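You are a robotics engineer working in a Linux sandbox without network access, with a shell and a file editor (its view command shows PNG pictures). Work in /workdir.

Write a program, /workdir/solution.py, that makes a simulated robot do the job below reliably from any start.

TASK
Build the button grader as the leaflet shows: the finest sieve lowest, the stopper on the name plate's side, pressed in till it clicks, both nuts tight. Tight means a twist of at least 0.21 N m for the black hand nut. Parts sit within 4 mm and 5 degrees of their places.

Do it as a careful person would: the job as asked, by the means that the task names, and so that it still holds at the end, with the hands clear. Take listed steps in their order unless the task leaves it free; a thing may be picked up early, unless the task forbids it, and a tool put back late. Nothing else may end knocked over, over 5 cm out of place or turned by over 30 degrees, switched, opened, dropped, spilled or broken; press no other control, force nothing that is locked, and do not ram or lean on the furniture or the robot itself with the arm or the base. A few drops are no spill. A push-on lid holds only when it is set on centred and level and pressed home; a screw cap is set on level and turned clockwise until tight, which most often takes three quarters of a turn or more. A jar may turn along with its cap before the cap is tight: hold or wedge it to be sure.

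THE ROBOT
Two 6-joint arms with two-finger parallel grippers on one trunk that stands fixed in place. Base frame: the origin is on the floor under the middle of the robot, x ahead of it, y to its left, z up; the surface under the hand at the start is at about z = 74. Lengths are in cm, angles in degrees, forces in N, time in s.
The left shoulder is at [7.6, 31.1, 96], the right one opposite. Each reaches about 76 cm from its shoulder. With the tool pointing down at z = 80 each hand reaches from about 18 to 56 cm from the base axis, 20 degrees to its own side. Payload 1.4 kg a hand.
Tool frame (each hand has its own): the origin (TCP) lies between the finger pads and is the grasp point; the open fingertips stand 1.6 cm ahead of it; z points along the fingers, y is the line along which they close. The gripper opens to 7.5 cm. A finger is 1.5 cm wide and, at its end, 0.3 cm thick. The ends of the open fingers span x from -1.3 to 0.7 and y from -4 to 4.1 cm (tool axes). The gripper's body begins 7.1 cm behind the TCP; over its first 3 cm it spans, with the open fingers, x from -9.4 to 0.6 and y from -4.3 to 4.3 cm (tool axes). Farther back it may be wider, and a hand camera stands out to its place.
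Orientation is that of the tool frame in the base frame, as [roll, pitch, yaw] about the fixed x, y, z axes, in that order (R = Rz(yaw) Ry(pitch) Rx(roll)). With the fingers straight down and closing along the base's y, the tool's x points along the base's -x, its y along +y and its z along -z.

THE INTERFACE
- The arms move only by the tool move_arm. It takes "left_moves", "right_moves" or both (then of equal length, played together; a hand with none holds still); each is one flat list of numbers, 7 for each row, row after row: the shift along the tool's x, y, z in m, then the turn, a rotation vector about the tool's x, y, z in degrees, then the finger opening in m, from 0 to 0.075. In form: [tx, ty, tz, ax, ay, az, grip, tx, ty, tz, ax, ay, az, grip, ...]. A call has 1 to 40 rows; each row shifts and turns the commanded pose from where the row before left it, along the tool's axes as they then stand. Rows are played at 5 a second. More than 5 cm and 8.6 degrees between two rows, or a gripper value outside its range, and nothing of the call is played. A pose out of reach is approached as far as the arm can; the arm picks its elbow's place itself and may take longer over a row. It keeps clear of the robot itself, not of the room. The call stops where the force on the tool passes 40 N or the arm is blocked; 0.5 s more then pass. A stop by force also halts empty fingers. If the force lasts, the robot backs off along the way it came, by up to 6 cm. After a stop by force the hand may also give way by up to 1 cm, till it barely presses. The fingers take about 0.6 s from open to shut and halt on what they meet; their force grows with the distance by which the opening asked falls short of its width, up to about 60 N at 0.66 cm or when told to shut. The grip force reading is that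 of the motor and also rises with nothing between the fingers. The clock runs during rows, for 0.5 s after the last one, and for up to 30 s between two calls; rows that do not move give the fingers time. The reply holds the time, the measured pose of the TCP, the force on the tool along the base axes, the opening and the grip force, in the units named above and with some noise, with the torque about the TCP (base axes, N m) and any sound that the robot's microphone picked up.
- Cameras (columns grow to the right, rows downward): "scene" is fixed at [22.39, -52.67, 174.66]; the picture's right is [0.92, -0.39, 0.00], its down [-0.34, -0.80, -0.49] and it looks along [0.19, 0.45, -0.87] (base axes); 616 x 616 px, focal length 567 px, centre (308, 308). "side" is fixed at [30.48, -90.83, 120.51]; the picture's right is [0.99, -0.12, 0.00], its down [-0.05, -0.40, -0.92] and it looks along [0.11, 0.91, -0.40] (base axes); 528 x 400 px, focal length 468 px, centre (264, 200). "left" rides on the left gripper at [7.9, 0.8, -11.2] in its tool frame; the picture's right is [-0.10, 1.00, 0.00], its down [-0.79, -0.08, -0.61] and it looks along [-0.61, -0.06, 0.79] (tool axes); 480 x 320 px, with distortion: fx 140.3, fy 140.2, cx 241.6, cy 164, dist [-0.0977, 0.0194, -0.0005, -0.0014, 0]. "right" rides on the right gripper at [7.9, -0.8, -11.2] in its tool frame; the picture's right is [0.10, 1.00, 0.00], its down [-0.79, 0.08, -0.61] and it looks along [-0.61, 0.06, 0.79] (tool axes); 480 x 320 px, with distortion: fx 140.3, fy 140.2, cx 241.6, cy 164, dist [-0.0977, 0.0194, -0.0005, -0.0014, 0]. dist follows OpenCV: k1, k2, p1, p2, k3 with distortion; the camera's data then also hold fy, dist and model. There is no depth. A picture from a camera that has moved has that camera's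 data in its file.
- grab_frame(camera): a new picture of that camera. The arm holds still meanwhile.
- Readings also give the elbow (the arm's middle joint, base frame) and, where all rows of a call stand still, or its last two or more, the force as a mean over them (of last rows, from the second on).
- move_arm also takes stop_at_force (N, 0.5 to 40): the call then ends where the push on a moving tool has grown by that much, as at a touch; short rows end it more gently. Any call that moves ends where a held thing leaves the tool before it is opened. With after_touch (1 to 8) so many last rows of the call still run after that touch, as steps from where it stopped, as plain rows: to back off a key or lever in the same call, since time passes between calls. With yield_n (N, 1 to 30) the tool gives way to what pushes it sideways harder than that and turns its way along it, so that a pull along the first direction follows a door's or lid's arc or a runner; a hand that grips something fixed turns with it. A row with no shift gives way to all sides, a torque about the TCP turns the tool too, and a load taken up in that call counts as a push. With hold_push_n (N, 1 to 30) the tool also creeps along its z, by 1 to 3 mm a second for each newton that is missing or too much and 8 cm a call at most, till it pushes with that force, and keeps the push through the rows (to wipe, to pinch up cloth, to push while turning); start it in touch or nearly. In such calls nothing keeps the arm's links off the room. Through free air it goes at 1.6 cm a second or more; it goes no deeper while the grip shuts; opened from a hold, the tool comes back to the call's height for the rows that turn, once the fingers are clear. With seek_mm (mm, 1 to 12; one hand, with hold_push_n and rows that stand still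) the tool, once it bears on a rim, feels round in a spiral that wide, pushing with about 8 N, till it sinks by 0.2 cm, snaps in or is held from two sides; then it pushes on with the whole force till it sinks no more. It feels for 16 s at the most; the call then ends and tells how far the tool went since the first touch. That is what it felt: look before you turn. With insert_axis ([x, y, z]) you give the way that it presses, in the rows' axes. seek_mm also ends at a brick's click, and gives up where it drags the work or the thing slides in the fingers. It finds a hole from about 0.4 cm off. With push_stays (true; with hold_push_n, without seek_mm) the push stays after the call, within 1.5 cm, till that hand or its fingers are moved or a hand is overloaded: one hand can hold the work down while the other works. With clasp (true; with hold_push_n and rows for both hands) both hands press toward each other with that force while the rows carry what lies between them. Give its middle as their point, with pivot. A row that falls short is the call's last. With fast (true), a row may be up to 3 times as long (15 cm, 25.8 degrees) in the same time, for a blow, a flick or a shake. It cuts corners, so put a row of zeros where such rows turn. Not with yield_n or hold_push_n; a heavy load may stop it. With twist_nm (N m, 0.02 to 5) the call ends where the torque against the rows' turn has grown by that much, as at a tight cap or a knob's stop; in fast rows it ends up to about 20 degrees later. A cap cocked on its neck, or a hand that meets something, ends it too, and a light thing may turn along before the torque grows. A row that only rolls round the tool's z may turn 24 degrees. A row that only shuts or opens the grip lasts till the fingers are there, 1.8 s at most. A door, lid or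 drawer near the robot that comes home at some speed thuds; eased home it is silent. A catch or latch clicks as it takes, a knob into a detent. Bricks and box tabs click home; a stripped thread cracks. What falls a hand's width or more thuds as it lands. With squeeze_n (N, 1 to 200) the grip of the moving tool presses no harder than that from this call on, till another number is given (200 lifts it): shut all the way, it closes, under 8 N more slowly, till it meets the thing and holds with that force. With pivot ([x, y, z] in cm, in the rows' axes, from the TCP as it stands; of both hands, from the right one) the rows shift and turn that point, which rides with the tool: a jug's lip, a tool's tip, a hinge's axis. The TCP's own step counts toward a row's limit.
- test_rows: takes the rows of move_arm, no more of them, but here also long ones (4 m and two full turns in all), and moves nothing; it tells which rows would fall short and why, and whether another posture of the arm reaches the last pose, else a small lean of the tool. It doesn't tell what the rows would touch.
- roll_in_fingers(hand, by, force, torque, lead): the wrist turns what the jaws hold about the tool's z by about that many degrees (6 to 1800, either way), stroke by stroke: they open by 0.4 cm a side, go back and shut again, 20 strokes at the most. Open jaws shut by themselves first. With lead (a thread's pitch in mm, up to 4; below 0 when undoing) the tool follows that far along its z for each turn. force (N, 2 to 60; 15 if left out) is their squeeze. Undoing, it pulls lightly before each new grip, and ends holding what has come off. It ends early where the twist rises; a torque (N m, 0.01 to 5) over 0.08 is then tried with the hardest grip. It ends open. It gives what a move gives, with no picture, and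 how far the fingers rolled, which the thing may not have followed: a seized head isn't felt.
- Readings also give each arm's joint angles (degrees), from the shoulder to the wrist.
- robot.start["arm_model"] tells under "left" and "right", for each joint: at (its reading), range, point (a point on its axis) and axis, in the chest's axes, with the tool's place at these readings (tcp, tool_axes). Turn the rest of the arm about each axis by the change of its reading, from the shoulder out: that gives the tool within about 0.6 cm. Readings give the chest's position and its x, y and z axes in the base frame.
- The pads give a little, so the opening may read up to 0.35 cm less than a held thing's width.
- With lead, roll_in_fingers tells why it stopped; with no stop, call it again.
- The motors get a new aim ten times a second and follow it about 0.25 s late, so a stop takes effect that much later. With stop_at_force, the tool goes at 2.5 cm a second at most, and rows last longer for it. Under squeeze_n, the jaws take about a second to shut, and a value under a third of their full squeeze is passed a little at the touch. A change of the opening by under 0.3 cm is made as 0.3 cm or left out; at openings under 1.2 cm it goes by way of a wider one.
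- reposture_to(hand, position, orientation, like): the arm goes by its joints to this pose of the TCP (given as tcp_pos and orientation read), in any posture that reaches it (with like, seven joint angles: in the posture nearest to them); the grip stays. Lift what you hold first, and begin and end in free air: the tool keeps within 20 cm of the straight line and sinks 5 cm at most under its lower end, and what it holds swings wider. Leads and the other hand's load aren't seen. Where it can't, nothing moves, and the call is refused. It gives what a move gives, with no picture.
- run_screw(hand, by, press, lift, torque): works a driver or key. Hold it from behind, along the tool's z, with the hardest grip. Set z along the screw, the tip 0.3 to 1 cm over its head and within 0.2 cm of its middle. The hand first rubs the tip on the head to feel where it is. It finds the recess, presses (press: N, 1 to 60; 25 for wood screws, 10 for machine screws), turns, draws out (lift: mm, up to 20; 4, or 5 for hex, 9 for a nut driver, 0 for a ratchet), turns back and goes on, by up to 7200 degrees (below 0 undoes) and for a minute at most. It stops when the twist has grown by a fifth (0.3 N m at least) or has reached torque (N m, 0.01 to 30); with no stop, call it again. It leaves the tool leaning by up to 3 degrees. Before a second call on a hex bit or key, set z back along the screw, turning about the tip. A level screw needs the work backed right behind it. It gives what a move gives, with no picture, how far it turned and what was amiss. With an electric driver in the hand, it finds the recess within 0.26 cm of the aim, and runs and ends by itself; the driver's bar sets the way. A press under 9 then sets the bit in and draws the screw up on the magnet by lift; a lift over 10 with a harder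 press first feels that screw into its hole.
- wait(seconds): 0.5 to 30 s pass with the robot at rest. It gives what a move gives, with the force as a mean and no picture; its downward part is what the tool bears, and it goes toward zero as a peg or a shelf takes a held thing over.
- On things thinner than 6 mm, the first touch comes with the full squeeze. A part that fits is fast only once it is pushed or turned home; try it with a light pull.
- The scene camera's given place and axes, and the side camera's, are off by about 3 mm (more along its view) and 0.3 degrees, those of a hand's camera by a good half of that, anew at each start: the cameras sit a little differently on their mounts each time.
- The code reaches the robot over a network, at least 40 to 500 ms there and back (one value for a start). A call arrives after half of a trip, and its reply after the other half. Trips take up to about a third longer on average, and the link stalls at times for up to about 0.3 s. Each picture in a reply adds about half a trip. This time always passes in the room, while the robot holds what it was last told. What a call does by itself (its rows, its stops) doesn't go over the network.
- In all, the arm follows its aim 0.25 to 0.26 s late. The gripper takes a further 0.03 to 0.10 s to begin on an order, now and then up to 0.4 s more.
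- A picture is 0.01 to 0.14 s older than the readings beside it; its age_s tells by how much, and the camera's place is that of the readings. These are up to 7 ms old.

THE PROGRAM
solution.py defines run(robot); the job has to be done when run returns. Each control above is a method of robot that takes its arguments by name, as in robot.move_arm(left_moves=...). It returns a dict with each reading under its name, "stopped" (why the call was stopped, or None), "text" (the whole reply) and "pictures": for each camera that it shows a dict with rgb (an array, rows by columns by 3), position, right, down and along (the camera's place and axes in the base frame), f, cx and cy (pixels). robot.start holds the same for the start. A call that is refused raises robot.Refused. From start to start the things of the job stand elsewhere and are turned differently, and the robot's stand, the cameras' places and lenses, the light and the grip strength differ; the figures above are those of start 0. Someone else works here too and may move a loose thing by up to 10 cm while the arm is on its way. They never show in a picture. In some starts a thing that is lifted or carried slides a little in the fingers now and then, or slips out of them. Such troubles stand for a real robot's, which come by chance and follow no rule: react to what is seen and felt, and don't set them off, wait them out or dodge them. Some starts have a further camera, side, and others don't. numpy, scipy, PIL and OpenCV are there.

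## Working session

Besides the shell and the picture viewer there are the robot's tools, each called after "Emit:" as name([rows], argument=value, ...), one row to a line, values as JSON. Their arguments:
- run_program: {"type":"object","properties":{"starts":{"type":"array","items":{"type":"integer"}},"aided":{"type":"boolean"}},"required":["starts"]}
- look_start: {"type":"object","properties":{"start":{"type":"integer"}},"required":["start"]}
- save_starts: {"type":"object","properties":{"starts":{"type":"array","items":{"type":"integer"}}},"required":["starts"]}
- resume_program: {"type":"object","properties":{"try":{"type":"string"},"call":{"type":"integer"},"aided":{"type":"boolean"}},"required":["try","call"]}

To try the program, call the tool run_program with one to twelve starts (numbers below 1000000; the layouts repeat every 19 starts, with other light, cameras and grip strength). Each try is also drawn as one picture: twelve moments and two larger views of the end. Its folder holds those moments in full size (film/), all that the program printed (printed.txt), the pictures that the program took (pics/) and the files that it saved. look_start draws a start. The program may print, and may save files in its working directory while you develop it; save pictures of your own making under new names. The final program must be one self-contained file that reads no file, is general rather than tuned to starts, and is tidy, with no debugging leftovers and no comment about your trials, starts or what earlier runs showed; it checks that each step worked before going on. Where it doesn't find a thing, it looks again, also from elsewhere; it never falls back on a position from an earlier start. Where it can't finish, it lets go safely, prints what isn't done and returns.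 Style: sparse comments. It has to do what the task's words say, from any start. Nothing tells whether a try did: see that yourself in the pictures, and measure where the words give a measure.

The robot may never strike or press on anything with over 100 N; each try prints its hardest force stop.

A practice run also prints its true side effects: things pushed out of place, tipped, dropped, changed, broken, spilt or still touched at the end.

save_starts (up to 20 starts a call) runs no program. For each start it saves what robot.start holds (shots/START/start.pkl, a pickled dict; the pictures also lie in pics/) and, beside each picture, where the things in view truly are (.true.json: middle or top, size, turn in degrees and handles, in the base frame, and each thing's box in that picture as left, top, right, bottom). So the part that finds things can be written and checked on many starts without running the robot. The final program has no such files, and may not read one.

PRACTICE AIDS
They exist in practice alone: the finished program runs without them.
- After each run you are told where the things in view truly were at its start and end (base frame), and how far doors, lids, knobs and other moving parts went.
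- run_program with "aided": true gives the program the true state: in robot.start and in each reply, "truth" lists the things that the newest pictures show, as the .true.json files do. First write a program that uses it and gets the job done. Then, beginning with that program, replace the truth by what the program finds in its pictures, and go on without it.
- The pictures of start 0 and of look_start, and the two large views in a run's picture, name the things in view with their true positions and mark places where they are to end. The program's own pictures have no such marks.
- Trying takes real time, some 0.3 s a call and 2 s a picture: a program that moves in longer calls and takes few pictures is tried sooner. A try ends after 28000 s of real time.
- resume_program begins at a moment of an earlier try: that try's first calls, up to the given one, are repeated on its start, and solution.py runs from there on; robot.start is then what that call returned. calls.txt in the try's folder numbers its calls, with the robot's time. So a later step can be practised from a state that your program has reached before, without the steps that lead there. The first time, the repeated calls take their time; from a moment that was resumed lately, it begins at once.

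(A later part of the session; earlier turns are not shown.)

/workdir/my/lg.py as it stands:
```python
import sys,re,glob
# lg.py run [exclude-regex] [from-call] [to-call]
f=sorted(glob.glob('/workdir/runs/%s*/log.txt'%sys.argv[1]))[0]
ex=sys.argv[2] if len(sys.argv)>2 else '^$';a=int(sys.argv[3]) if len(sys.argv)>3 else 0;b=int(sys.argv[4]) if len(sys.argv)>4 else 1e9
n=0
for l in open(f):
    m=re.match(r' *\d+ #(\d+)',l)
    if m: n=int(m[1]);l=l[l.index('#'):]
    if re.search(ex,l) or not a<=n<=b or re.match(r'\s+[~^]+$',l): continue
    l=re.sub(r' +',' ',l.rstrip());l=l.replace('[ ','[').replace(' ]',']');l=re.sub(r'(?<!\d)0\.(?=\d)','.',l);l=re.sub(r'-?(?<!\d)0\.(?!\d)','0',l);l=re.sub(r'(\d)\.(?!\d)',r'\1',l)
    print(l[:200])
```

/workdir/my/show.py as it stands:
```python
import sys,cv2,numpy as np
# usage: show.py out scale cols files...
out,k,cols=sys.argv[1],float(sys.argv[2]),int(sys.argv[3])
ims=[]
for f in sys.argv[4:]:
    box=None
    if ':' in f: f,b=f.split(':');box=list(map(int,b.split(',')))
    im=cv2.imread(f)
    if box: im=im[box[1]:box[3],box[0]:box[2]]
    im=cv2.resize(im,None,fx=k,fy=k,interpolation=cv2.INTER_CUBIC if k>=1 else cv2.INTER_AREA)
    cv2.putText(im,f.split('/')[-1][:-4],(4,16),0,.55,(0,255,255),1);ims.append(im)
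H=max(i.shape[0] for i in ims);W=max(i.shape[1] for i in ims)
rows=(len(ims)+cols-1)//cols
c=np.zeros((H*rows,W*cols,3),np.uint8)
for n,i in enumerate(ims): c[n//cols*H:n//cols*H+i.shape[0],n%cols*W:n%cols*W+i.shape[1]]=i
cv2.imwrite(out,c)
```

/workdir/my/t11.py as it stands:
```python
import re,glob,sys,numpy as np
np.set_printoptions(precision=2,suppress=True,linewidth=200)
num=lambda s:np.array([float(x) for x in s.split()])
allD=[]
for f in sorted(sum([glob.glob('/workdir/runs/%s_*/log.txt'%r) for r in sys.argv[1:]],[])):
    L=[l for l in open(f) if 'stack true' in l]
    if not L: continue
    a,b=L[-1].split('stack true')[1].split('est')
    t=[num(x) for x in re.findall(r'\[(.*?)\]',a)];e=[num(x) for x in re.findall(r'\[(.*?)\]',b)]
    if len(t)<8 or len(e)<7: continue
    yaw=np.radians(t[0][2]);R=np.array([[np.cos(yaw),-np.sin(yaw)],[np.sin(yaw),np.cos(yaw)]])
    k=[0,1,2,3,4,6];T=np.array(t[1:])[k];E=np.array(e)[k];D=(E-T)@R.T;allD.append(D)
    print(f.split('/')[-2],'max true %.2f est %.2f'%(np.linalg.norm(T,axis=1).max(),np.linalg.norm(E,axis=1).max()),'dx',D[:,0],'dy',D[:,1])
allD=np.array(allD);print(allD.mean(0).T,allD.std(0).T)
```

Emit:
run_program(starts=[98,99,100,101,102,103,104,105,106,107,108,109], aided=true)

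```text
start 98: the program ran to its end; ended at 1635 s after 684 calls; force stops 0; side effects: none; picture: runs/052_start98/film.png
truly, at the start (base frame, cm): grader base middle [45.7, 6.4, 86.4], turned -90.0 degrees; white catch pan middle [59.8, 42.5, 75.5], turned -62.0 degrees; red sieve middle [59.4, -15.9, 75.5], turned 171.0 degrees; yellow sieve middle [34.6, 30.9, 75.5], turned -76.0 degrees; green sieve middle [56.6, -39.0, 75.5], turned -39.0 degrees; blue sieve middle [34.0, 47.2, 75.5], turned 167.0 degrees; black sieve middle [37.3, -16.2, 75.5], turned -11.0 degrees; wooden lid middle [59.8, 26.1, 75.5], turned -84.0 degrees; cross bar middle [30.2, 10.8, 74.6], turned -63.0 degrees; rubber buffer middle [40.6, -27.4, 74.5], turned -148.0 degrees; rubber buffer middle [32.6, -33.6, 74.5], turned 17.0 degrees; orange stopper middle [39.9, -47.0, 75.1], turned -104.0 degrees; black hand nut middle [27.3, -29.6, 74.8], turned -136.0 degrees; black hand nut middle [35.1, -28.1, 74.8], turned 30.0 degrees
truly, at the end (base frame, cm): grader base middle [41.5, 5.8, 86.4], turned -111.0 degrees; white catch pan middle [41.5, 5.7, 78.8], turned 159.0 degrees; red sieve middle [41.5, 5.8, 81.3], turned 159.0 degrees; yellow sieve middle [41.4, 5.8, 83.8], turned 159.0 degrees; green sieve middle [41.3, 5.8, 86.3], turned 69.0 degrees; blue sieve middle [41.3, 5.8, 88.8], turned 69.0 degrees; black sieve middle [41.3, 5.9, 91.3], turned -21.0 degrees; wooden lid middle [41.3, 5.9, 93.8], turned -111.0 degrees; cross bar middle [41.4, 5.8, 96.1], turned -111.0 degrees; rubber buffer middle [38.1, -2.8, 97.2], turned -76.0 degrees; rubber buffer middle [44.8, 14.3, 97.2], turned 131.0 degrees; orange stopper middle [38.5, 7.0, 93.9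], turned -26.0 degrees; black hand nut middle [44.8, 14.4, 98.5], turned -71.0 degrees; black hand nut middle [38.2, -2.8, 98.5], turned 93.0 degrees
Setback: the black is not where it was
DONE

start 99: the program ran to its end; ended at 1647 s after 845 calls; force stops 0; side effects: none; picture: runs/052_start99/film.png
truly, at the start (base frame, cm): grader base middle [58.4, -0.9, 86.4], turned -100.0 degrees; white catch pan middle [68.5, 40.5, 75.5], turned -123.0 degrees; red sieve middle [66.3, -22.6, 75.5], turned 92.0 degrees; yellow sieve middle [44.1, 23.2, 75.5], turned -88.0 degrees; green sieve middle [64.8, -45.3, 75.5], turned 11.0 degrees; blue sieve middle [43.2, 38.4, 75.5], turned -107.0 degrees; black sieve middle [47.0, -21.0, 75.5], turned -90.0 degrees; wooden lid middle [63.7, 21.3, 75.5], turned -155.0 degrees; cross bar middle [40.3, 1.8, 74.6], turned -67.0 degrees; rubber buffer middle [39.7, -29.9, 74.5], turned 104.0 degrees; rubber buffer middle [45.3, -12.0, 74.5], turned 99.0 degrees; orange stopper middle [42.2, -41.5, 75.1], turned -173.0 degrees; black hand nut middle [45.5, -32.0, 74.8], turned -115.0 degrees; black hand nut middle [35.0, -13.4, 74.8], turned -110.0 degrees
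truly, at the end (base frame, cm): grader base middle [44.5, 1.8, 86.4], turned -83.0 degrees; white catch pan middle [44.4, 1.9, 78.8], turned -173.0 degrees; red sieve middle [44.5, 1.9, 81.3], turned -173.0 degrees; yellow sieve middle [44.5, 2.0, 83.8], turned -82.0 degrees; green sieve middle [44.5, 2.0, 86.3], turned 98.0 degrees; blue sieve middle [44.4, 1.9, 88.8], turned -82.0 degrees; black sieve middle [44.4, 1.9, 91.3], turned -82.0 degrees; wooden lid middle [44.5, 1.8, 93.8], turned -82.0 degrees; cross bar middle [44.5, 1.7, 96.1], turned -82.0 degrees; rubber buffer middle [43.3, 10.9, 97.2], turned -177.0 degrees; rubber buffer middle [45.6, -7.3, 97.2], turned 150.0 degrees; orange stopper middle [41.5, 1.4, 93.9], turned -146.0 degrees; black hand nut middle [43.3, 10.9, 98.5], turned -58.0 degrees; black hand nut middle [45.7, -7.3, 98.5], turned -92.0 degrees
Setback: a move was stopped: stopped in row 6 (left hand): the held thing left the tool; the commanded pose is now the measured one
DONE

start 100: the program ran to its end; ended at 1549 s after 723 calls; force stops 0; side effects: none; picture: runs/052_start100/film.png
truly, at the start (base frame, cm): grader base middle [53.3, 16.7, 86.4], turned -91.0 degrees; white catch pan middle [76.0, 49.1, 75.5], turned -130.0 degrees; red sieve middle [62.6, -5.5, 75.5], turned -106.0 degrees; yellow sieve middle [39.1, 39.1, 75.5], turned -96.0 degrees; green sieve middle [47.2, -30.4, 75.5], turned -161.0 degrees; blue sieve middle [38.5, 56.5, 75.5], turned 172.0 degrees; black sieve middle [36.1, -12.6, 75.5], turned -1.0 degrees; wooden lid middle [60.1, 39.3, 75.5], turned -85.0 degrees; cross bar middle [35.5, 18.2, 74.6], turned -81.0 degrees; rubber buffer middle [30.8, -23.2, 74.5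], turned -87.0 degrees; rubber buffer middle [38.4, -0.6, 74.5], turned -131.0 degrees; orange stopper middle [50.7, -1.0, 75.1], turned -151.0 degrees; black hand nut middle [72.9, -25.2, 74.8], turned 9.0 degrees; black hand nut middle [51.5, -15.6, 74.8], turned -37.0 degrees
truly, at the end (base frame, cm): grader base middle [42.2, 7.9, 86.4], turned -121.0 degrees; white catch pan middle [42.2, 7.9, 78.8], turned 148.0 degrees; red sieve middle [42.1, 8.0, 81.3], turned -32.0 degrees; yellow sieve middle [42.2, 7.9, 83.8], turned 148.0 degrees; green sieve middle [42.2, 7.9, 86.3], turned -121.0 degrees; blue sieve middle [42.2, 7.8, 88.8], turned 58.0 degrees; black sieve middle [42.2, 7.8, 91.3], turned 58.0 degrees; wooden lid middle [42.2, 7.8, 93.8], turned -122.0 degrees; cross bar middle [42.2, 7.9, 96.1], turned -121.0 degrees; rubber buffer middle [47.0, 15.7, 97.2], turned 22.0 degrees; rubber buffer middle [37.4, 0.0, 97.2], turned -115.0 degrees; orange stopper middle [39.7, 9.4, 93.9], turned -142.0 degrees; black hand nut middle [47.0, 15.8, 98.5], turned 71.0 degrees; black hand nut middle [37.4, 0.1, 98.5], turned -23.0 degrees
Setback: the nut is not where it was
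DONE

start 101: the program ran to its end; ended at 1697 s after 807 calls; force stops 0; side effects: none; picture: runs/052_start101/film.png
truly, at the start (base frame, cm): grader base middle [60.4, 9.6, 86.4], turned 39.0 degrees; white catch pan middle [57.1, 53.2, 75.5], turned 156.0 degrees; red sieve middle [64.6, -16.1, 75.5], turned -109.0 degrees; yellow sieve middle [42.1, 33.9, 75.5], turned -82.0 degrees; green sieve middle [53.9, -37.1, 75.5], turned 13.0 degrees; blue sieve middle [40.3, 51.3, 75.5], turned -67.0 degrees; black sieve middle [46.8, -10.7, 75.5], turned -88.0 degrees; wooden lid middle [68.7, 36.5, 75.5], turned -161.0 degrees; cross bar middle [44.3, 11.4, 74.6], turned -90.0 degrees; rubber buffer middle [48.3, -22.4, 74.5], turned 13.0 degrees; rubber buffer middle [41.7, -41.8, 74.5], turned 48.0 degrees; orange stopper middle [36.8, 7.8, 75.1], turned -19.0 degrees; black hand nut middle [38.7, -30.5, 74.8], turned -170.0 degrees; black hand nut middle [37.8, -21.7, 74.8], turned 4.0 degrees
truly, at the end (base frame, cm): grader base middle [44.0, 2.6, 86.4], turned 83.0 degrees; white catch pan middle [44.0, 2.5, 78.8], turned 174.0 degrees; red sieve middle [44.0, 2.4, 81.3], turned -7.0 degrees; yellow sieve middle [44.0, 2.5, 83.8], turned 173.0 degrees; green sieve middle [44.0, 2.5, 86.3], turned 83.0 degrees; blue sieve middle [44.1, 2.5, 88.8], turned 173.0 degrees; black sieve middle [44.0, 2.5, 91.3], turned -97.0 degrees; wooden lid middle [43.9, 2.5, 93.8], turned 83.0 degrees; cross bar middle [44.0, 2.4, 96.1], turned -96.0 degrees; rubber buffer middle [42.9, -6.6, 97.2], turned 72.0 degrees; rubber buffer middle [45.0, 11.6, 97.2], turned 133.0 degrees; orange stopper middle [46.9, 2.2, 93.9], turned -76.0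 degrees; black hand nut middle [42.9, -6.6, 98.5], turned -114.0 degrees; black hand nut middle [45.0, 11.7, 98.5], turned 59.0 degrees
Setback: the black is not where it was
DONE

start 102: the program ran to its end; ended at 1676 s after 805 calls; force stops 0; side effects: none; picture: runs/052_start102/film.png
truly, at the start (base frame, cm): grader base middle [53.4, 6.1, 86.4], turned -95.0 degrees; white catch pan middle [74.3, 44.9, 75.5], turned -162.0 degrees; red sieve middle [45.9, -27.4, 75.5], turned -113.0 degrees; yellow sieve middle [42.8, 28.0, 75.5], turned -88.0 degrees; green sieve middle [71.6, -32.3, 75.5], turned 110.0 degrees; blue sieve middle [45.1, 47.7, 75.5], turned -3.0 degrees; black sieve middle [35.7, -8.0, 75.5], turned -30.0 degrees; wooden lid middle [58.7, 31.8, 75.5], turned -92.0 degrees; cross bar middle [31.7, 22.8, 74.6], turned -97.0 degrees; rubber buffer middle [43.4, -45.6, 74.5], turned 180.0 degrees; rubber buffer middle [64.2, -18.0, 74.5], turned 89.0 degrees; orange stopper middle [38.5, 13.2, 75.1], turned -122.0 degrees; black hand nut middle [33.4, 5.9, 74.8], turned 8.0 degrees; black hand nut middle [57.3, -32.1, 74.8], turned 16.0 degrees
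truly, at the end (base frame, cm): grader base middle [40.0, -5.5, 86.4], turned -69.0 degrees; white catch pan middle [40.1, -5.4, 78.8], turned 111.0 degrees; red sieve middle [40.1, -5.3, 81.3], turned 21.0 degrees; yellow sieve middle [40.1, -5.4, 83.8], turned -159.0 degrees; green sieve middle [40.1, -5.4, 86.3], turned -159.0 degrees; blue sieve middle [40.1, -5.5, 88.8], turned -69.0 degrees; black sieve middle [40.0, -5.5, 91.3], turned -69.0 degrees; wooden lid middle [39.9, -5.6, 93.8], turned -69.0 degrees; cross bar middle [39.9, -5.4, 96.1], turned -69.0 degrees; rubber buffer middle [43.3, -14.1, 97.2], turned -79.0 degrees; rubber buffer middle [36.8, 3.1, 97.2], turned 165.0 degrees; orange stopper middle [37.1, -6.6, 93.9], turned -151.0 degrees; black hand nut middle [43.3, -14.1, 98.5], turned -3.0 degrees; black hand nut middle [36.7, 3.1, 98.5], turned 77.0 degrees
Setback: the white is not where it was
Setback: a move was stopped: stopped in row 6 (right hand): the held thing left the tool; the commanded pose is now the measured one
Setback: a move was stopped: stopped in row 5 (left hand): the held thing left the tool; the commanded pose is now the measured one
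Setback: the lid is not where it was
DONE

start 103: the program ran to its end; ended at 1435 s after 663 calls; force stops 0; side effects: none; picture: runs/052_start103/film.png
truly, at the start (base frame, cm): grader base middle [39.1, 19.6, 86.4], turned -95.0 degrees; white catch pan middle [53.8, 61.2, 75.5], turned -126.0 degrees; red sieve middle [50.0, -2.2, 75.5], turned -116.0 degrees; yellow sieve middle [30.0, 41.3, 75.5], turned -70.0 degrees; green sieve middle [34.5, -30.9, 75.5], turned 25.0 degrees; blue sieve middle [35.0, 70.5, 75.5], turned -81.0 degrees; black sieve middle [30.6, -3.8, 75.5], turned -45.0 degrees; wooden lid middle [47.3, 39.8, 75.5], turned -92.0 degrees; cross bar middle [51.7, 20.5, 74.6], turned 99.0 degrees; rubber buffer middle [19.3, -0.1, 74.5], turned -107.0 degrees; rubber buffer middle [23.5, -29.5, 74.5], turned 131.0 degrees; orange stopper middle [23.4, -19.8, 75.1], turned -101.0 degrees; black hand nut middle [50.2, -14.8, 74.8], turned 136.0 degrees; black hand nut middle [45.9, -21.4, 74.8], turned -126.0 degrees
truly, at the end (base frame, cm): grader base middle [36.3, 13.0, 86.4], turned -102.0 degrees; white catch pan middle [36.4, 13.0, 78.8], turned 79.0 degrees; red sieve middle [36.4, 13.0, 81.3], turned -101.0 degrees; yellow sieve middle [36.4, 13.0, 83.8], turned 169.0 degrees; green sieve middle [36.4, 13.0, 86.3], turned 79.0 degrees; blue sieve middle [36.5, 12.9, 88.8], turned 79.0 degrees; black sieve middle [36.4, 12.9, 91.3], turned -101.0 degrees; wooden lid middle [36.3, 13.0, 93.8], turned -101.0 degrees; cross bar middle [36.2, 13.0, 96.1], turned 78.0 degrees; rubber buffer middle [34.4, 4.0, 97.2], turned -40.0 degrees; rubber buffer middle [38.1, 22.0, 97.2], turned 136.0 degrees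; orange stopper middle [33.4, 13.6, 93.9], turned -23.0 degrees; black hand nut middle [38.2, 22.0, 98.5], turned -143.0 degrees; black hand nut middle [34.5, 4.0, 98.5], turned -63.0 degrees
Setback: the green is not where it was
DONE

start 104: the program ran to its end; ended at 1758 s after 717 calls; force stops 0; side effects: none; picture: runs/052_start104/film.png
truly, at the start (base frame, cm): grader base middle [44.2, 13.7, 86.4], turned -83.0 degrees; white catch pan middle [60.6, 53.7, 75.5], turned -43.0 degrees; red sieve middle [47.1, -7.4, 75.5], turned -89.0 degrees; yellow sieve middle [31.9, 34.6, 75.5], turned -105.0 degrees; green sieve middle [55.6, -24.9, 75.5], turned -144.0 degrees; blue sieve middle [28.1, 54.1, 75.5], turned -54.0 degrees; black sieve middle [33.0, -6.8, 75.5], turned -85.0 degrees; wooden lid middle [48.9, 35.6, 75.5], turned -100.0 degrees; cross bar middle [25.4, 17.3, 74.6], turned 136.0 degrees; rubber buffer middle [32.7, 6.0, 74.5], turned 12.0 degrees; rubber buffer middle [20.9, -15.0, 74.5], turned -85.0 degrees; orange stopper middle [21.8, 1.4, 75.1], turned 156.0 degrees; black hand nut middle [56.2, -2.8, 74.8], turned -99.0 degrees; black hand nut middle [42.8, -36.1, 74.8], turned 149.0 degrees
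truly, at the end (base frame, cm): grader base middle [41.7, 6.8, 86.4], turned -124.0 degrees; white catch pan middle [41.8, 6.8, 78.8], turned 146.0 degrees; red sieve middle [41.8, 6.8, 81.3], turned 147.0 degrees; yellow sieve middle [41.8, 6.8, 83.8], turned 146.0 degrees; green sieve middle [41.8, 6.8, 86.3], turned -124.0 degrees; blue sieve middle [41.7, 6.9, 88.8], turned 146.0 degrees; black sieve middle [41.8, 6.8, 91.3], turned -124.0 degrees; wooden lid middle [41.8, 6.8, 93.8], turned -124.0 degrees; cross bar middle [41.8, 6.8, 96.1], turned -124.0 degrees; rubber buffer middle [36.5, -0.9, 97.2], turned -19.0 degrees; rubber buffer middle [46.8, 14.4, 97.2], turned 1.0 degrees; orange stopper middle [39.4, 8.5, 93.9], turned 173.0 degrees; black hand nut middle [36.6, -0.8, 98.5], turned -69.0 degrees; black hand nut middle [46.8, 14.5, 98.5], turned -114.0 degrees
Setback: the yellow is not where it was
DONE

start 105: the program ran to its end; ended at 1971 s after 854 calls; force stops 0; side effects: none; picture: runs/052_start105/film.png
truly, at the start (base frame, cm): grader base middle [59.9, 7.9, 86.4], turned -95.0 degrees; white catch pan middle [66.6, 46.5, 75.5], turned 137.0 degrees; red sieve middle [58.9, -13.9, 75.5], turned 165.0 degrees; yellow sieve middle [38.6, 31.5, 75.5], turned 84.0 degrees; green sieve middle [57.5, -31.5, 75.5], turned -78.0 degrees; blue sieve middle [43.7, 47.8, 75.5], turned -77.0 degrees; black sieve middle [36.6, -15.0, 75.5], turned -114.0 degrees; wooden lid middle [60.4, 28.9, 75.5], turned 12.0 degrees; cross bar middle [34.0, 10.7, 74.6], turned -118.0 degrees; rubber buffer middle [41.6, -46.7, 74.5], turned 77.0 degrees; rubber buffer middle [30.9, -39.7, 74.5], turned -143.0 degrees; orange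 stopper middle [46.7, 9.5, 75.1], turned -133.0 degrees; black hand nut middle [46.4, -42.4, 74.8], turned -90.0 degrees; black hand nut middle [36.5, -27.0, 74.8], turned -95.0 degrees
truly, at the end (base frame, cm): grader base middle [40.7, -6.3, 86.4], turned -64.0 degrees; white catch pan middle [40.7, -6.3, 78.8], turned 26.0 degrees; red sieve middle [40.8, -6.2, 81.3], turned -154.0 degrees; yellow sieve middle [40.8, -6.2, 83.8], turned 26.0 degrees; green sieve middle [40.8, -6.3, 86.3], turned -64.0 degrees; blue sieve middle [40.8, -6.4, 88.8], turned -64.0 degrees; black sieve middle [40.7, -6.4, 91.3], turned -64.0 degrees; wooden lid middle [40.7, -6.3, 93.8], turned -64.0 degrees; cross bar middle [40.7, -6.4, 96.1], turned 116.0 degrees; rubber buffer middle [44.7, -14.6, 97.2], turned 154.0 degrees; rubber buffer middle [36.7, 1.9, 97.2], turned 14.0 degrees; orange stopper middle [38.0, -7.6, 93.9], turned -157.0 degrees; black hand nut middle [36.7, 1.9, 98.5], turned -7.0 degrees; black hand nut middle [44.8, -14.6, 98.5], turned -71.0 degrees
DONE

start 106: the program ran to its end; ended at 1690 s after 820 calls; force stops 0; side effects: none; picture: runs/052_start106/film.png
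truly, at the start (base frame, cm): grader base middle [53.5, 10.1, 86.4], turned 179.0 degrees; white catch pan middle [63.5, 48.3, 75.5], turned -68.0 degrees; red sieve middle [63.7, -6.2, 75.5], turned 73.0 degrees; yellow sieve middle [34.2, 28.5, 75.5], turned -95.0 degrees; green sieve middle [53.1, -28.2, 75.5], turned -90.0 degrees; blue sieve middle [46.6, 48.5, 75.5], turned -103.0 degrees; black sieve middle [39.0, -13.0, 75.5], turned 11.0 degrees; wooden lid middle [61.9, 27.0, 75.5], turned -94.0 degrees; cross bar middle [36.6, 9.2, 74.6], turned 85.0 degrees; rubber buffer middle [42.6, -24.2, 74.5], turned -83.0 degrees; rubber buffer middle [61.0, -42.5, 74.5], turned 83.0 degrees; orange stopper middle [43.1, -35.4, 75.1], turned -125.0 degrees; black hand nut middle [28.2, -1.6, 74.8], turned 113.0 degrees; black hand nut middle [52.7, -2.2, 74.8], turned 53.0 degrees
truly, at the end (base frame, cm): grader base middle [42.4, 7.9, 86.4], turned -121.0 degrees; white catch pan middle [42.4, 7.9, 78.8], turned -30.0 degrees; red sieve middle [42.4, 7.9, 81.3], turned 150.0 degrees; yellow sieve middle [42.4, 8.0, 83.8], turned -30.0 degrees; green sieve middle [42.3, 8.1, 86.3], turned -30.0 degrees; blue sieve middle [42.3, 8.1, 88.8], turned -31.0 degrees; black sieve middle [42.2, 8.1, 91.3], turned 59.0 degrees; wooden lid middle [42.1, 8.1, 93.8], turned -121.0 degrees; cross bar middle [42.3, 8.0, 96.1], turned 59.0 degrees; rubber buffer middle [37.6, 0.0, 97.2], turned -25.0 degrees; rubber buffer middle [47.0, 15.8, 97.2], turned -143.0 degrees; orange stopper middle [39.5, 9.6, 93.9], turned -65.0 degrees; black hand nut middle [47.1, 15.8, 98.5], turned -149.0 degrees; black hand nut middle [37.7, 0.0, 98.5], turned 89.0 degrees
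DONE

start 107: the program ran to its end; ended at 1551 s after 795 calls; force stops 0; side effects: none; picture: runs/052_start107/film.png
truly, at the start (base frame, cm): grader base middle [48.7, 6.1, 86.4], turned -83.0 degrees; white catch pan middle [55.7, 46.4, 75.5], turned 11.0 degrees; red sieve middle [60.6, -18.3, 75.5], turned 0.0 degrees; yellow sieve middle [37.3, 26.0, 75.5], turned -90.0 degrees; green sieve middle [60.7, -33.7, 75.5], turned -139.0 degrees; blue sieve middle [37.0, 43.0, 75.5], turned 70.0 degrees; black sieve middle [40.3, -19.1, 75.5], turned -102.0 degrees; wooden lid middle [57.0, 27.7, 75.5], turned -78.0 degrees; cross bar middle [31.0, 0.4, 74.6], turned -99.0 degrees; rubber buffer middle [33.8, -35.7, 74.5], turned -12.0 degrees; rubber buffer middle [52.3, -46.4, 74.5], turned -98.0 degrees; orange stopper middle [65.1, 2.8, 75.1], turned -9.0 degrees; black hand nut middle [34.1, -31.0, 74.8], turned 110.0 degrees; black hand nut middle [46.1, -38.0, 74.8], turned 54.0 degrees
truly, at the end (base frame, cm): grader base middle [41.8, -13.5, 86.4], turned -110.0 degrees; white catch pan middle [41.7, -13.5, 78.8], turned -109.0 degrees; red sieve middle [41.7, -13.5, 81.3], turned 71.0 degrees; yellow sieve middle [41.7, -13.5, 83.8], turned 161.0 degrees; green sieve middle [41.8, -13.5, 86.3], turned -109.0 degrees; blue sieve middle [41.9, -13.5, 88.8], turned -19.0 degrees; black sieve middle [41.9, -13.5, 91.3], turned -110.0 degrees; wooden lid middle [41.8, -13.4, 93.8], turned -110.0 degrees; cross bar middle [41.7, -13.4, 96.1], turned -110.0 degrees; rubber buffer middle [44.8, -4.8, 97.2], turned 116.0 degrees; rubber buffer middle [38.6, -22.2, 97.2], turned -8.0 degrees; orange stopper middle [39.0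, -12.4, 93.9], turned -78.0 degrees; black hand nut middle [44.9, -4.9, 98.5], turned 132.0 degrees; black hand nut middle [38.7, -22.2, 98.5], turned 111.0 degrees
Setback: the green is not where it was
DONE

start 108: the program ran to its end; ended at 1492 s after 728 calls; force stops 0; side effects: none; picture: runs/052_start108/film.png
truly, at the start (base frame, cm): grader base middle [49.8, 10.8, 86.4], turned -91.0 degrees; white catch pan middle [61.2, 55.5, 75.5], turned -24.0 degrees; red sieve middle [63.2, -10.8, 75.5], turned 171.0 degrees; yellow sieve middle [42.6, 35.0, 75.5], turned -118.0 degrees; green sieve middle [70.4, -26.6, 75.5], turned -112.0 degrees; blue sieve middle [40.3, 55.2, 75.5], turned -123.0 degrees; black sieve middle [34.7, -11.7, 75.5], turned -103.0 degrees; wooden lid middle [59.5, 33.8, 75.5], turned -92.0 degrees; cross bar middle [34.6, 12.5, 74.6], turned 98.0 degrees; rubber buffer middle [50.2, -39.4, 74.5], turned -145.0 degrees; rubber buffer middle [44.7, -23.4, 74.5], turned -23.0 degrees; orange stopper middle [36.8, -29.7, 75.1], turned -23.0 degrees; black hand nut middle [32.4, -40.6, 74.8], turned -7.0 degrees; black hand nut middle [51.6, -19.4, 74.8], turned -16.0 degrees
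truly, at the end (base frame, cm): grader base middle [41.3, 3.8, 86.4], turned -114.0 degrees; white catch pan middle [41.3, 3.8, 78.8], turned 156.0 degrees; red sieve middle [41.3, 3.8, 81.3], turned 156.0 degrees; yellow sieve middle [41.3, 3.9, 83.8], turned 156.0 degrees; green sieve middle [41.2, 4.0, 86.3], turned -24.0 degrees; blue sieve middle [41.1, 4.0, 88.8], turned 66.0 degrees; black sieve middle [41.1, 3.9, 91.3], turned -114.0 degrees; wooden lid middle [41.1, 3.9, 93.8], turned -114.0 degrees; cross bar middle [41.2, 3.8, 96.1], turned 66.0 degrees; rubber buffer middle [45.0, 12.1, 97.2], turned -92.0 degrees; rubber buffer middle [37.4, -4.6, 97.2], turned 20.0 degrees; orange stopper middle [38.3, 5.1, 93.9], turned 32.0 degrees; black hand nut middle [45.1, 12.1, 98.5], turned 87.0 degrees; black hand nut middle [37.5, -4.6, 98.5], turned 30.0 degrees
DONE

start 109: the program ran to its end; ended at 1669 s after 741 calls; force stops 0; side effects: none; picture: runs/052_start109/film.png
truly, at the start (base frame, cm): grader base middle [51.9, 5.6, 86.4], turned -91.0 degrees; white catch pan middle [63.2, 44.8, 75.5], turned -40.0 degrees; red sieve middle [61.8, -13.9, 75.5], turned 83.0 degrees; yellow sieve middle [38.2, 29.0, 75.5], turned 80.0 degrees; green sieve middle [66.6, -40.4, 75.5], turned -103.0 degrees; blue sieve middle [44.6, 44.8, 75.5], turned -10.0 degrees; black sieve middle [36.5, -18.8, 75.5], turned -41.0 degrees; wooden lid middle [57.3, 26.1, 75.5], turned -99.0 degrees; cross bar middle [33.9, 9.9, 74.6], turned -74.0 degrees; rubber buffer middle [31.3, -45.1, 74.5], turned 53.0 degrees; rubber buffer middle [51.1, -26.5, 74.5], turned 136.0 degrees; orange stopper middle [37.4, -5.1, 75.1], turned -168.0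 degrees; black hand nut middle [43.9, -31.1, 74.8], turned 62.0 degrees; black hand nut middle [47.1, -41.9, 74.8], turned -134.0 degrees
truly, at the end (base frame, cm): grader base middle [42.2, -13.5, 86.4], turned -108.0 degrees; white catch pan middle [42.1, -13.5, 78.8], turned -108.0 degrees; red sieve middle [42.1, -13.5, 81.3], turned 72.0 degrees; yellow sieve middle [42.0, -13.5, 83.8], turned -18.0 degrees; green sieve middle [42.0, -13.5, 86.3], turned -18.0 degrees; blue sieve middle [41.9, -13.5, 88.8], turned -108.0 degrees; black sieve middle [42.0, -13.5, 91.3], turned -18.0 degrees; wooden lid middle [42.1, -13.4, 93.8], turned -108.0 degrees; cross bar middle [42.1, -13.6, 96.1], turned -108.0 degrees; rubber buffer middle [45.0, -4.8, 97.2], turned 167.0 degrees; rubber buffer middle [39.2, -22.3, 97.2], turned -162.0 degrees; orange stopper middle [39.2, -12.5, 93.9], turned 133.0 degrees; black hand nut middle [45.1, -4.8, 98.5], turned 97.0 degrees; black hand nut middle [39.3, -22.2, 98.5], turned -75.0 degrees
DONE
```

```bash
cd /workdir && export OMP_NUM_THREADS=1 OPENBLAS_NUM_THREADS=1; python3 my/t11.py 052 | cut -c1-250; python3 my/lg.py 052_start106 'stops so far|STATE|reach' | grep "stack true\|==\|width\|pulled" | tail -32 | cut -c1-260
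```

```text
052_start100 max true 0.14 est 0.15 dx [-0.06  0.03 -0.03 -0.01 -0.05 -0.03] dy [-0.07  0.03  0.02 -0.07 -0.01  0.01]
052_start101 max true 0.20 est 0.28 dx [-0.23  0.04 -0.07  0.03 -0.05  0.04] dy [0.23 0.01 0.07 0.03 0.1  0.06]
052_start102 max true 0.28 est 0.13 dx [-0.13 -0.06  0.01  0.05 -0.07 -0.01] dy [-0.06 -0.14 -0.06 -0.1  -0.07  0.04]
052_start103 max true 0.22 est 0.18 dx [ 0.   -0.06 -0.08  0.03 -0.03  0.03] dy [-0.12  0.09  0.08 -0.04  0.03 -0.02]
052_start104 max true 0.14 est 0.16 dx [-0.07  0.01 -0.02 -0.03  0.07  0.02] dy [-0.14 -0.01 -0.02 -0.01 -0.12 -0.04]
052_start105 max true 0.10 est 0.16 dx [-0.12 -0.04 -0.04 -0.04 -0.02  0.07] dy [ 0.03  0.11  0.03 -0.03  0.02  0.07]
052_start106 max true 0.40 est 0.17 dx [0.04 0.05 0.05 0.13 0.11 0.19] dy [-0.16  0.04 -0.11 -0.09 -0.11 -0.13]
052_start107 max true 0.10 est 0.12 dx [ 0.04  0.07  0.01 -0.01 -0.03 -0.01] dy [-0.07 -0.02 -0.    0.07  0.04  0.03]
052_start108 max true 0.32 est 0.24 dx [ 0.01  0.06 -0.04  0.12  0.1   0.04] dy [ 0.04  0.11  0.08  0.05 -0.01  0.02]
052_start109 max true 0.32 est 0.21 dx [ 0.02  0.01  0.02  0.07  0.14 -0.03] dy [ 0.06  0.03  0.09  0.07 -0.   -0.01]
052_start98 max true 0.22 est 0.22 dx [ 0.12 -0.02 -0.02  0.07  0.07 -0.01] dy [-0.05 -0.02 -0.02  0.05  0.01  0.03]
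052_start99 max true 0.20 est 0.23 dx [0.16 0.07 0.08 0.05 0.05 0.04] dy [-0.12  0.05 -0.02  0.03  0.08  0.01]
[[-0.02  0.01 -0.01  0.04  0.02  0.03]
 [-0.04  0.02  0.01 -0.   -0.    0.  ]] [[0.11 0.05 0.05 0.05 0.07 0.06]
 [0.11 0.07 0.06 0.06 0.06 0.05]]
#282 stack true [44.1 5.5 -160] [-.1 -.1] [-.2 0] [-.2 0] [-.3 0] [-.4 -.1] [-5.4 10.2] est [-.15 .04] [-.21 -.01] [-.13 .02] [-.28 -.02] [-.38 -.11] [-.35 -.14]
#289 width 1.38
#306 pulled True wanted [45.35 11.27 -139.99] got [44.8 10.1 -141.1]
#306 stack true [45.1 9.6 -141] [.1 .1] [.1 .1] [.1 .1] [.1 .2] [.2 .2] [1.5 14] est [-.18 .02] [-.07 .04] [-.1 .07] [-.07 .11] [-.12 .14] [.03 .15]
#313 width 1.38
#330 pulled True wanted [43.85 7.09 -132.67] got [43.9 7.2 -132.3]
#330 stack true [44.2 6.6 -133] [.1 -.1] [.1 -.1] [.1 -.1] [.1 -.1] [.1 -.1] [.6 12.2] est [.02 .01] [-.06 -.01] [-.01 0] [-.02 -.01] [-.02 -.04] [.02 -.06]
#337 width 1.38
#354 pulled True wanted [41.83 8.06 -120.98] got [42.1 8.4 -120.2]
#354 stack true [42.4 7.9 -121] [0 0] [0 0] [-.1 .1] [-.1 0] [-.1 0] [3.4 14] est [-.07 .04] [0 .06] [-.06 .06] [-.04 .11] [-.06 .1] [-.22 .12]
#361 width 5.94
#376 stack true [42.4 7.9 -121] [0 0] [0 0] [-.1 .1] [-.1 0] [-.1 0] [3.4 14] est [-.02 .02] [-.03 .02] [-.06 .06] [-.14 .09] [-.14 .09] [-.19 .18]
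#382 stack true [42.4 7.9 -121] [0 0] [0 0] [0 0] [-.1 -.1] [-.1 0] [3.4 14] est [.01 -.01] [-.03 .01] [-.05 -.01] [-.12 -.01] [-.11 .05] [-.1 .15]
#386 == stopper
#394 width 2.7
#414 width 2.7
#437 stack true [42.4 7.9 -121] [0 0] [0 0] [-.1 .1] [-.1 0] [-.1 0] [3.4 14] [-.1 .1] est [.02 -.03] [-.03 .02] [-.06 .03] [-.15 .05] [-.12 .08] [-.08 .13] [-.01 .15]
#437 stack true [42.4 7.9 -121] [0 0] [0 0] [-.1 .1] [-.1 0] [-.1 0] [3.4 14] [-.1 .1] est [.02 -.03] [-.03 .02] [-.06 .03] [-.15 .05] [-.12 .08] [-.08 .13] [-.01 .15]
#441 == bar
#450 width 2.13
#492 == buffer
#499 width 2.07
#528 == buffer
#537 width 1.98
#558 width 2.01
#627 == nut
#637 width 2.88
#710 == nut
#725 width 2.82
#813 == end
#816 stack true [42.4 7.9 -121] [0 0] [0 0] [-.1 -.1] [-.1 -.2] [-.1 -.2] [9.2 0] [0 -.4] est [.07 -.01] [-.05 -.03] [-.02 -.01] [-.13 -.02] [-.13 .03] [-.16 .06] [-.03 .02]
#819 stack true [42.4 7.9 -121] [0 0] [0 0] [-.1 -.1] [-.1 -.2] [-.1 -.2] [9.2 0] [0 -.4] est [.12 .12] [-.06 .02] [-.03 0] [-.09 -.04] [-.06 -.05] [-.04 -.1] [.01 -.17]
```

```bash
cd /workdir && export OMP_NUM_THREADS=1 OPENBLAS_NUM_THREADS=1; ls runs/052_start106/o081* runs/052_start106/step13*; python3 my/show.py /tmp/a.png 1 2 runs/052_start106/o0819_[lr]*.jpg runs/052_start106/o0819_scene.jpg; cat my/t11.py
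```

```text
runs/052_start106/o0813_left.jpg
runs/052_start106/o0813_scene.jpg
runs/052_start106/o0819_left.jpg
runs/052_start106/o0819_scene.jpg
runs/052_start106/step13.pkl
import re,glob,sys,numpy as np
np.set_printoptions(precision=2,suppress=True,linewidth=200)
num=lambda s:np.array([float(x) for x in s.split()])
allD=[]
for f in sorted(sum([glob.glob('/workdir/runs/%s_*/log.txt'%r) for r in sys.argv[1:]],[])):
    L=[l for l in open(f) if 'stack true' in l]
    if not L: continue
    a,b=L[-1].split('stack true')[1].split('est')
    t=[num(x) for x in re.findall(r'\[(.*?)\]',a)];e=[num(x) for x in re.findall(r'\[(.*?)\]',b)]
    if len(t)<8 or len(e)<7: continue
    yaw=np.radians(t[0][2]);R=np.array([[np.cos(yaw),-np.sin(yaw)],[np.sin(yaw),np.cos(yaw)]])
    k=[0,1,2,3,4,6];T=np.array(t[1:])[k];E=np.array(e)[k];D=(E-T)@R.T;allD.append(D)
    print(f.split('/')[-2],'max true %.2f est %.2f'%(np.linalg.norm(T,axis=1).max(),np.linalg.norm(E,axis=1).max()),'dx',D[:,0],'dy',D[:,1])
allD=np.array(allD);print(allD.mean(0).T,allD.std(0).T)
```

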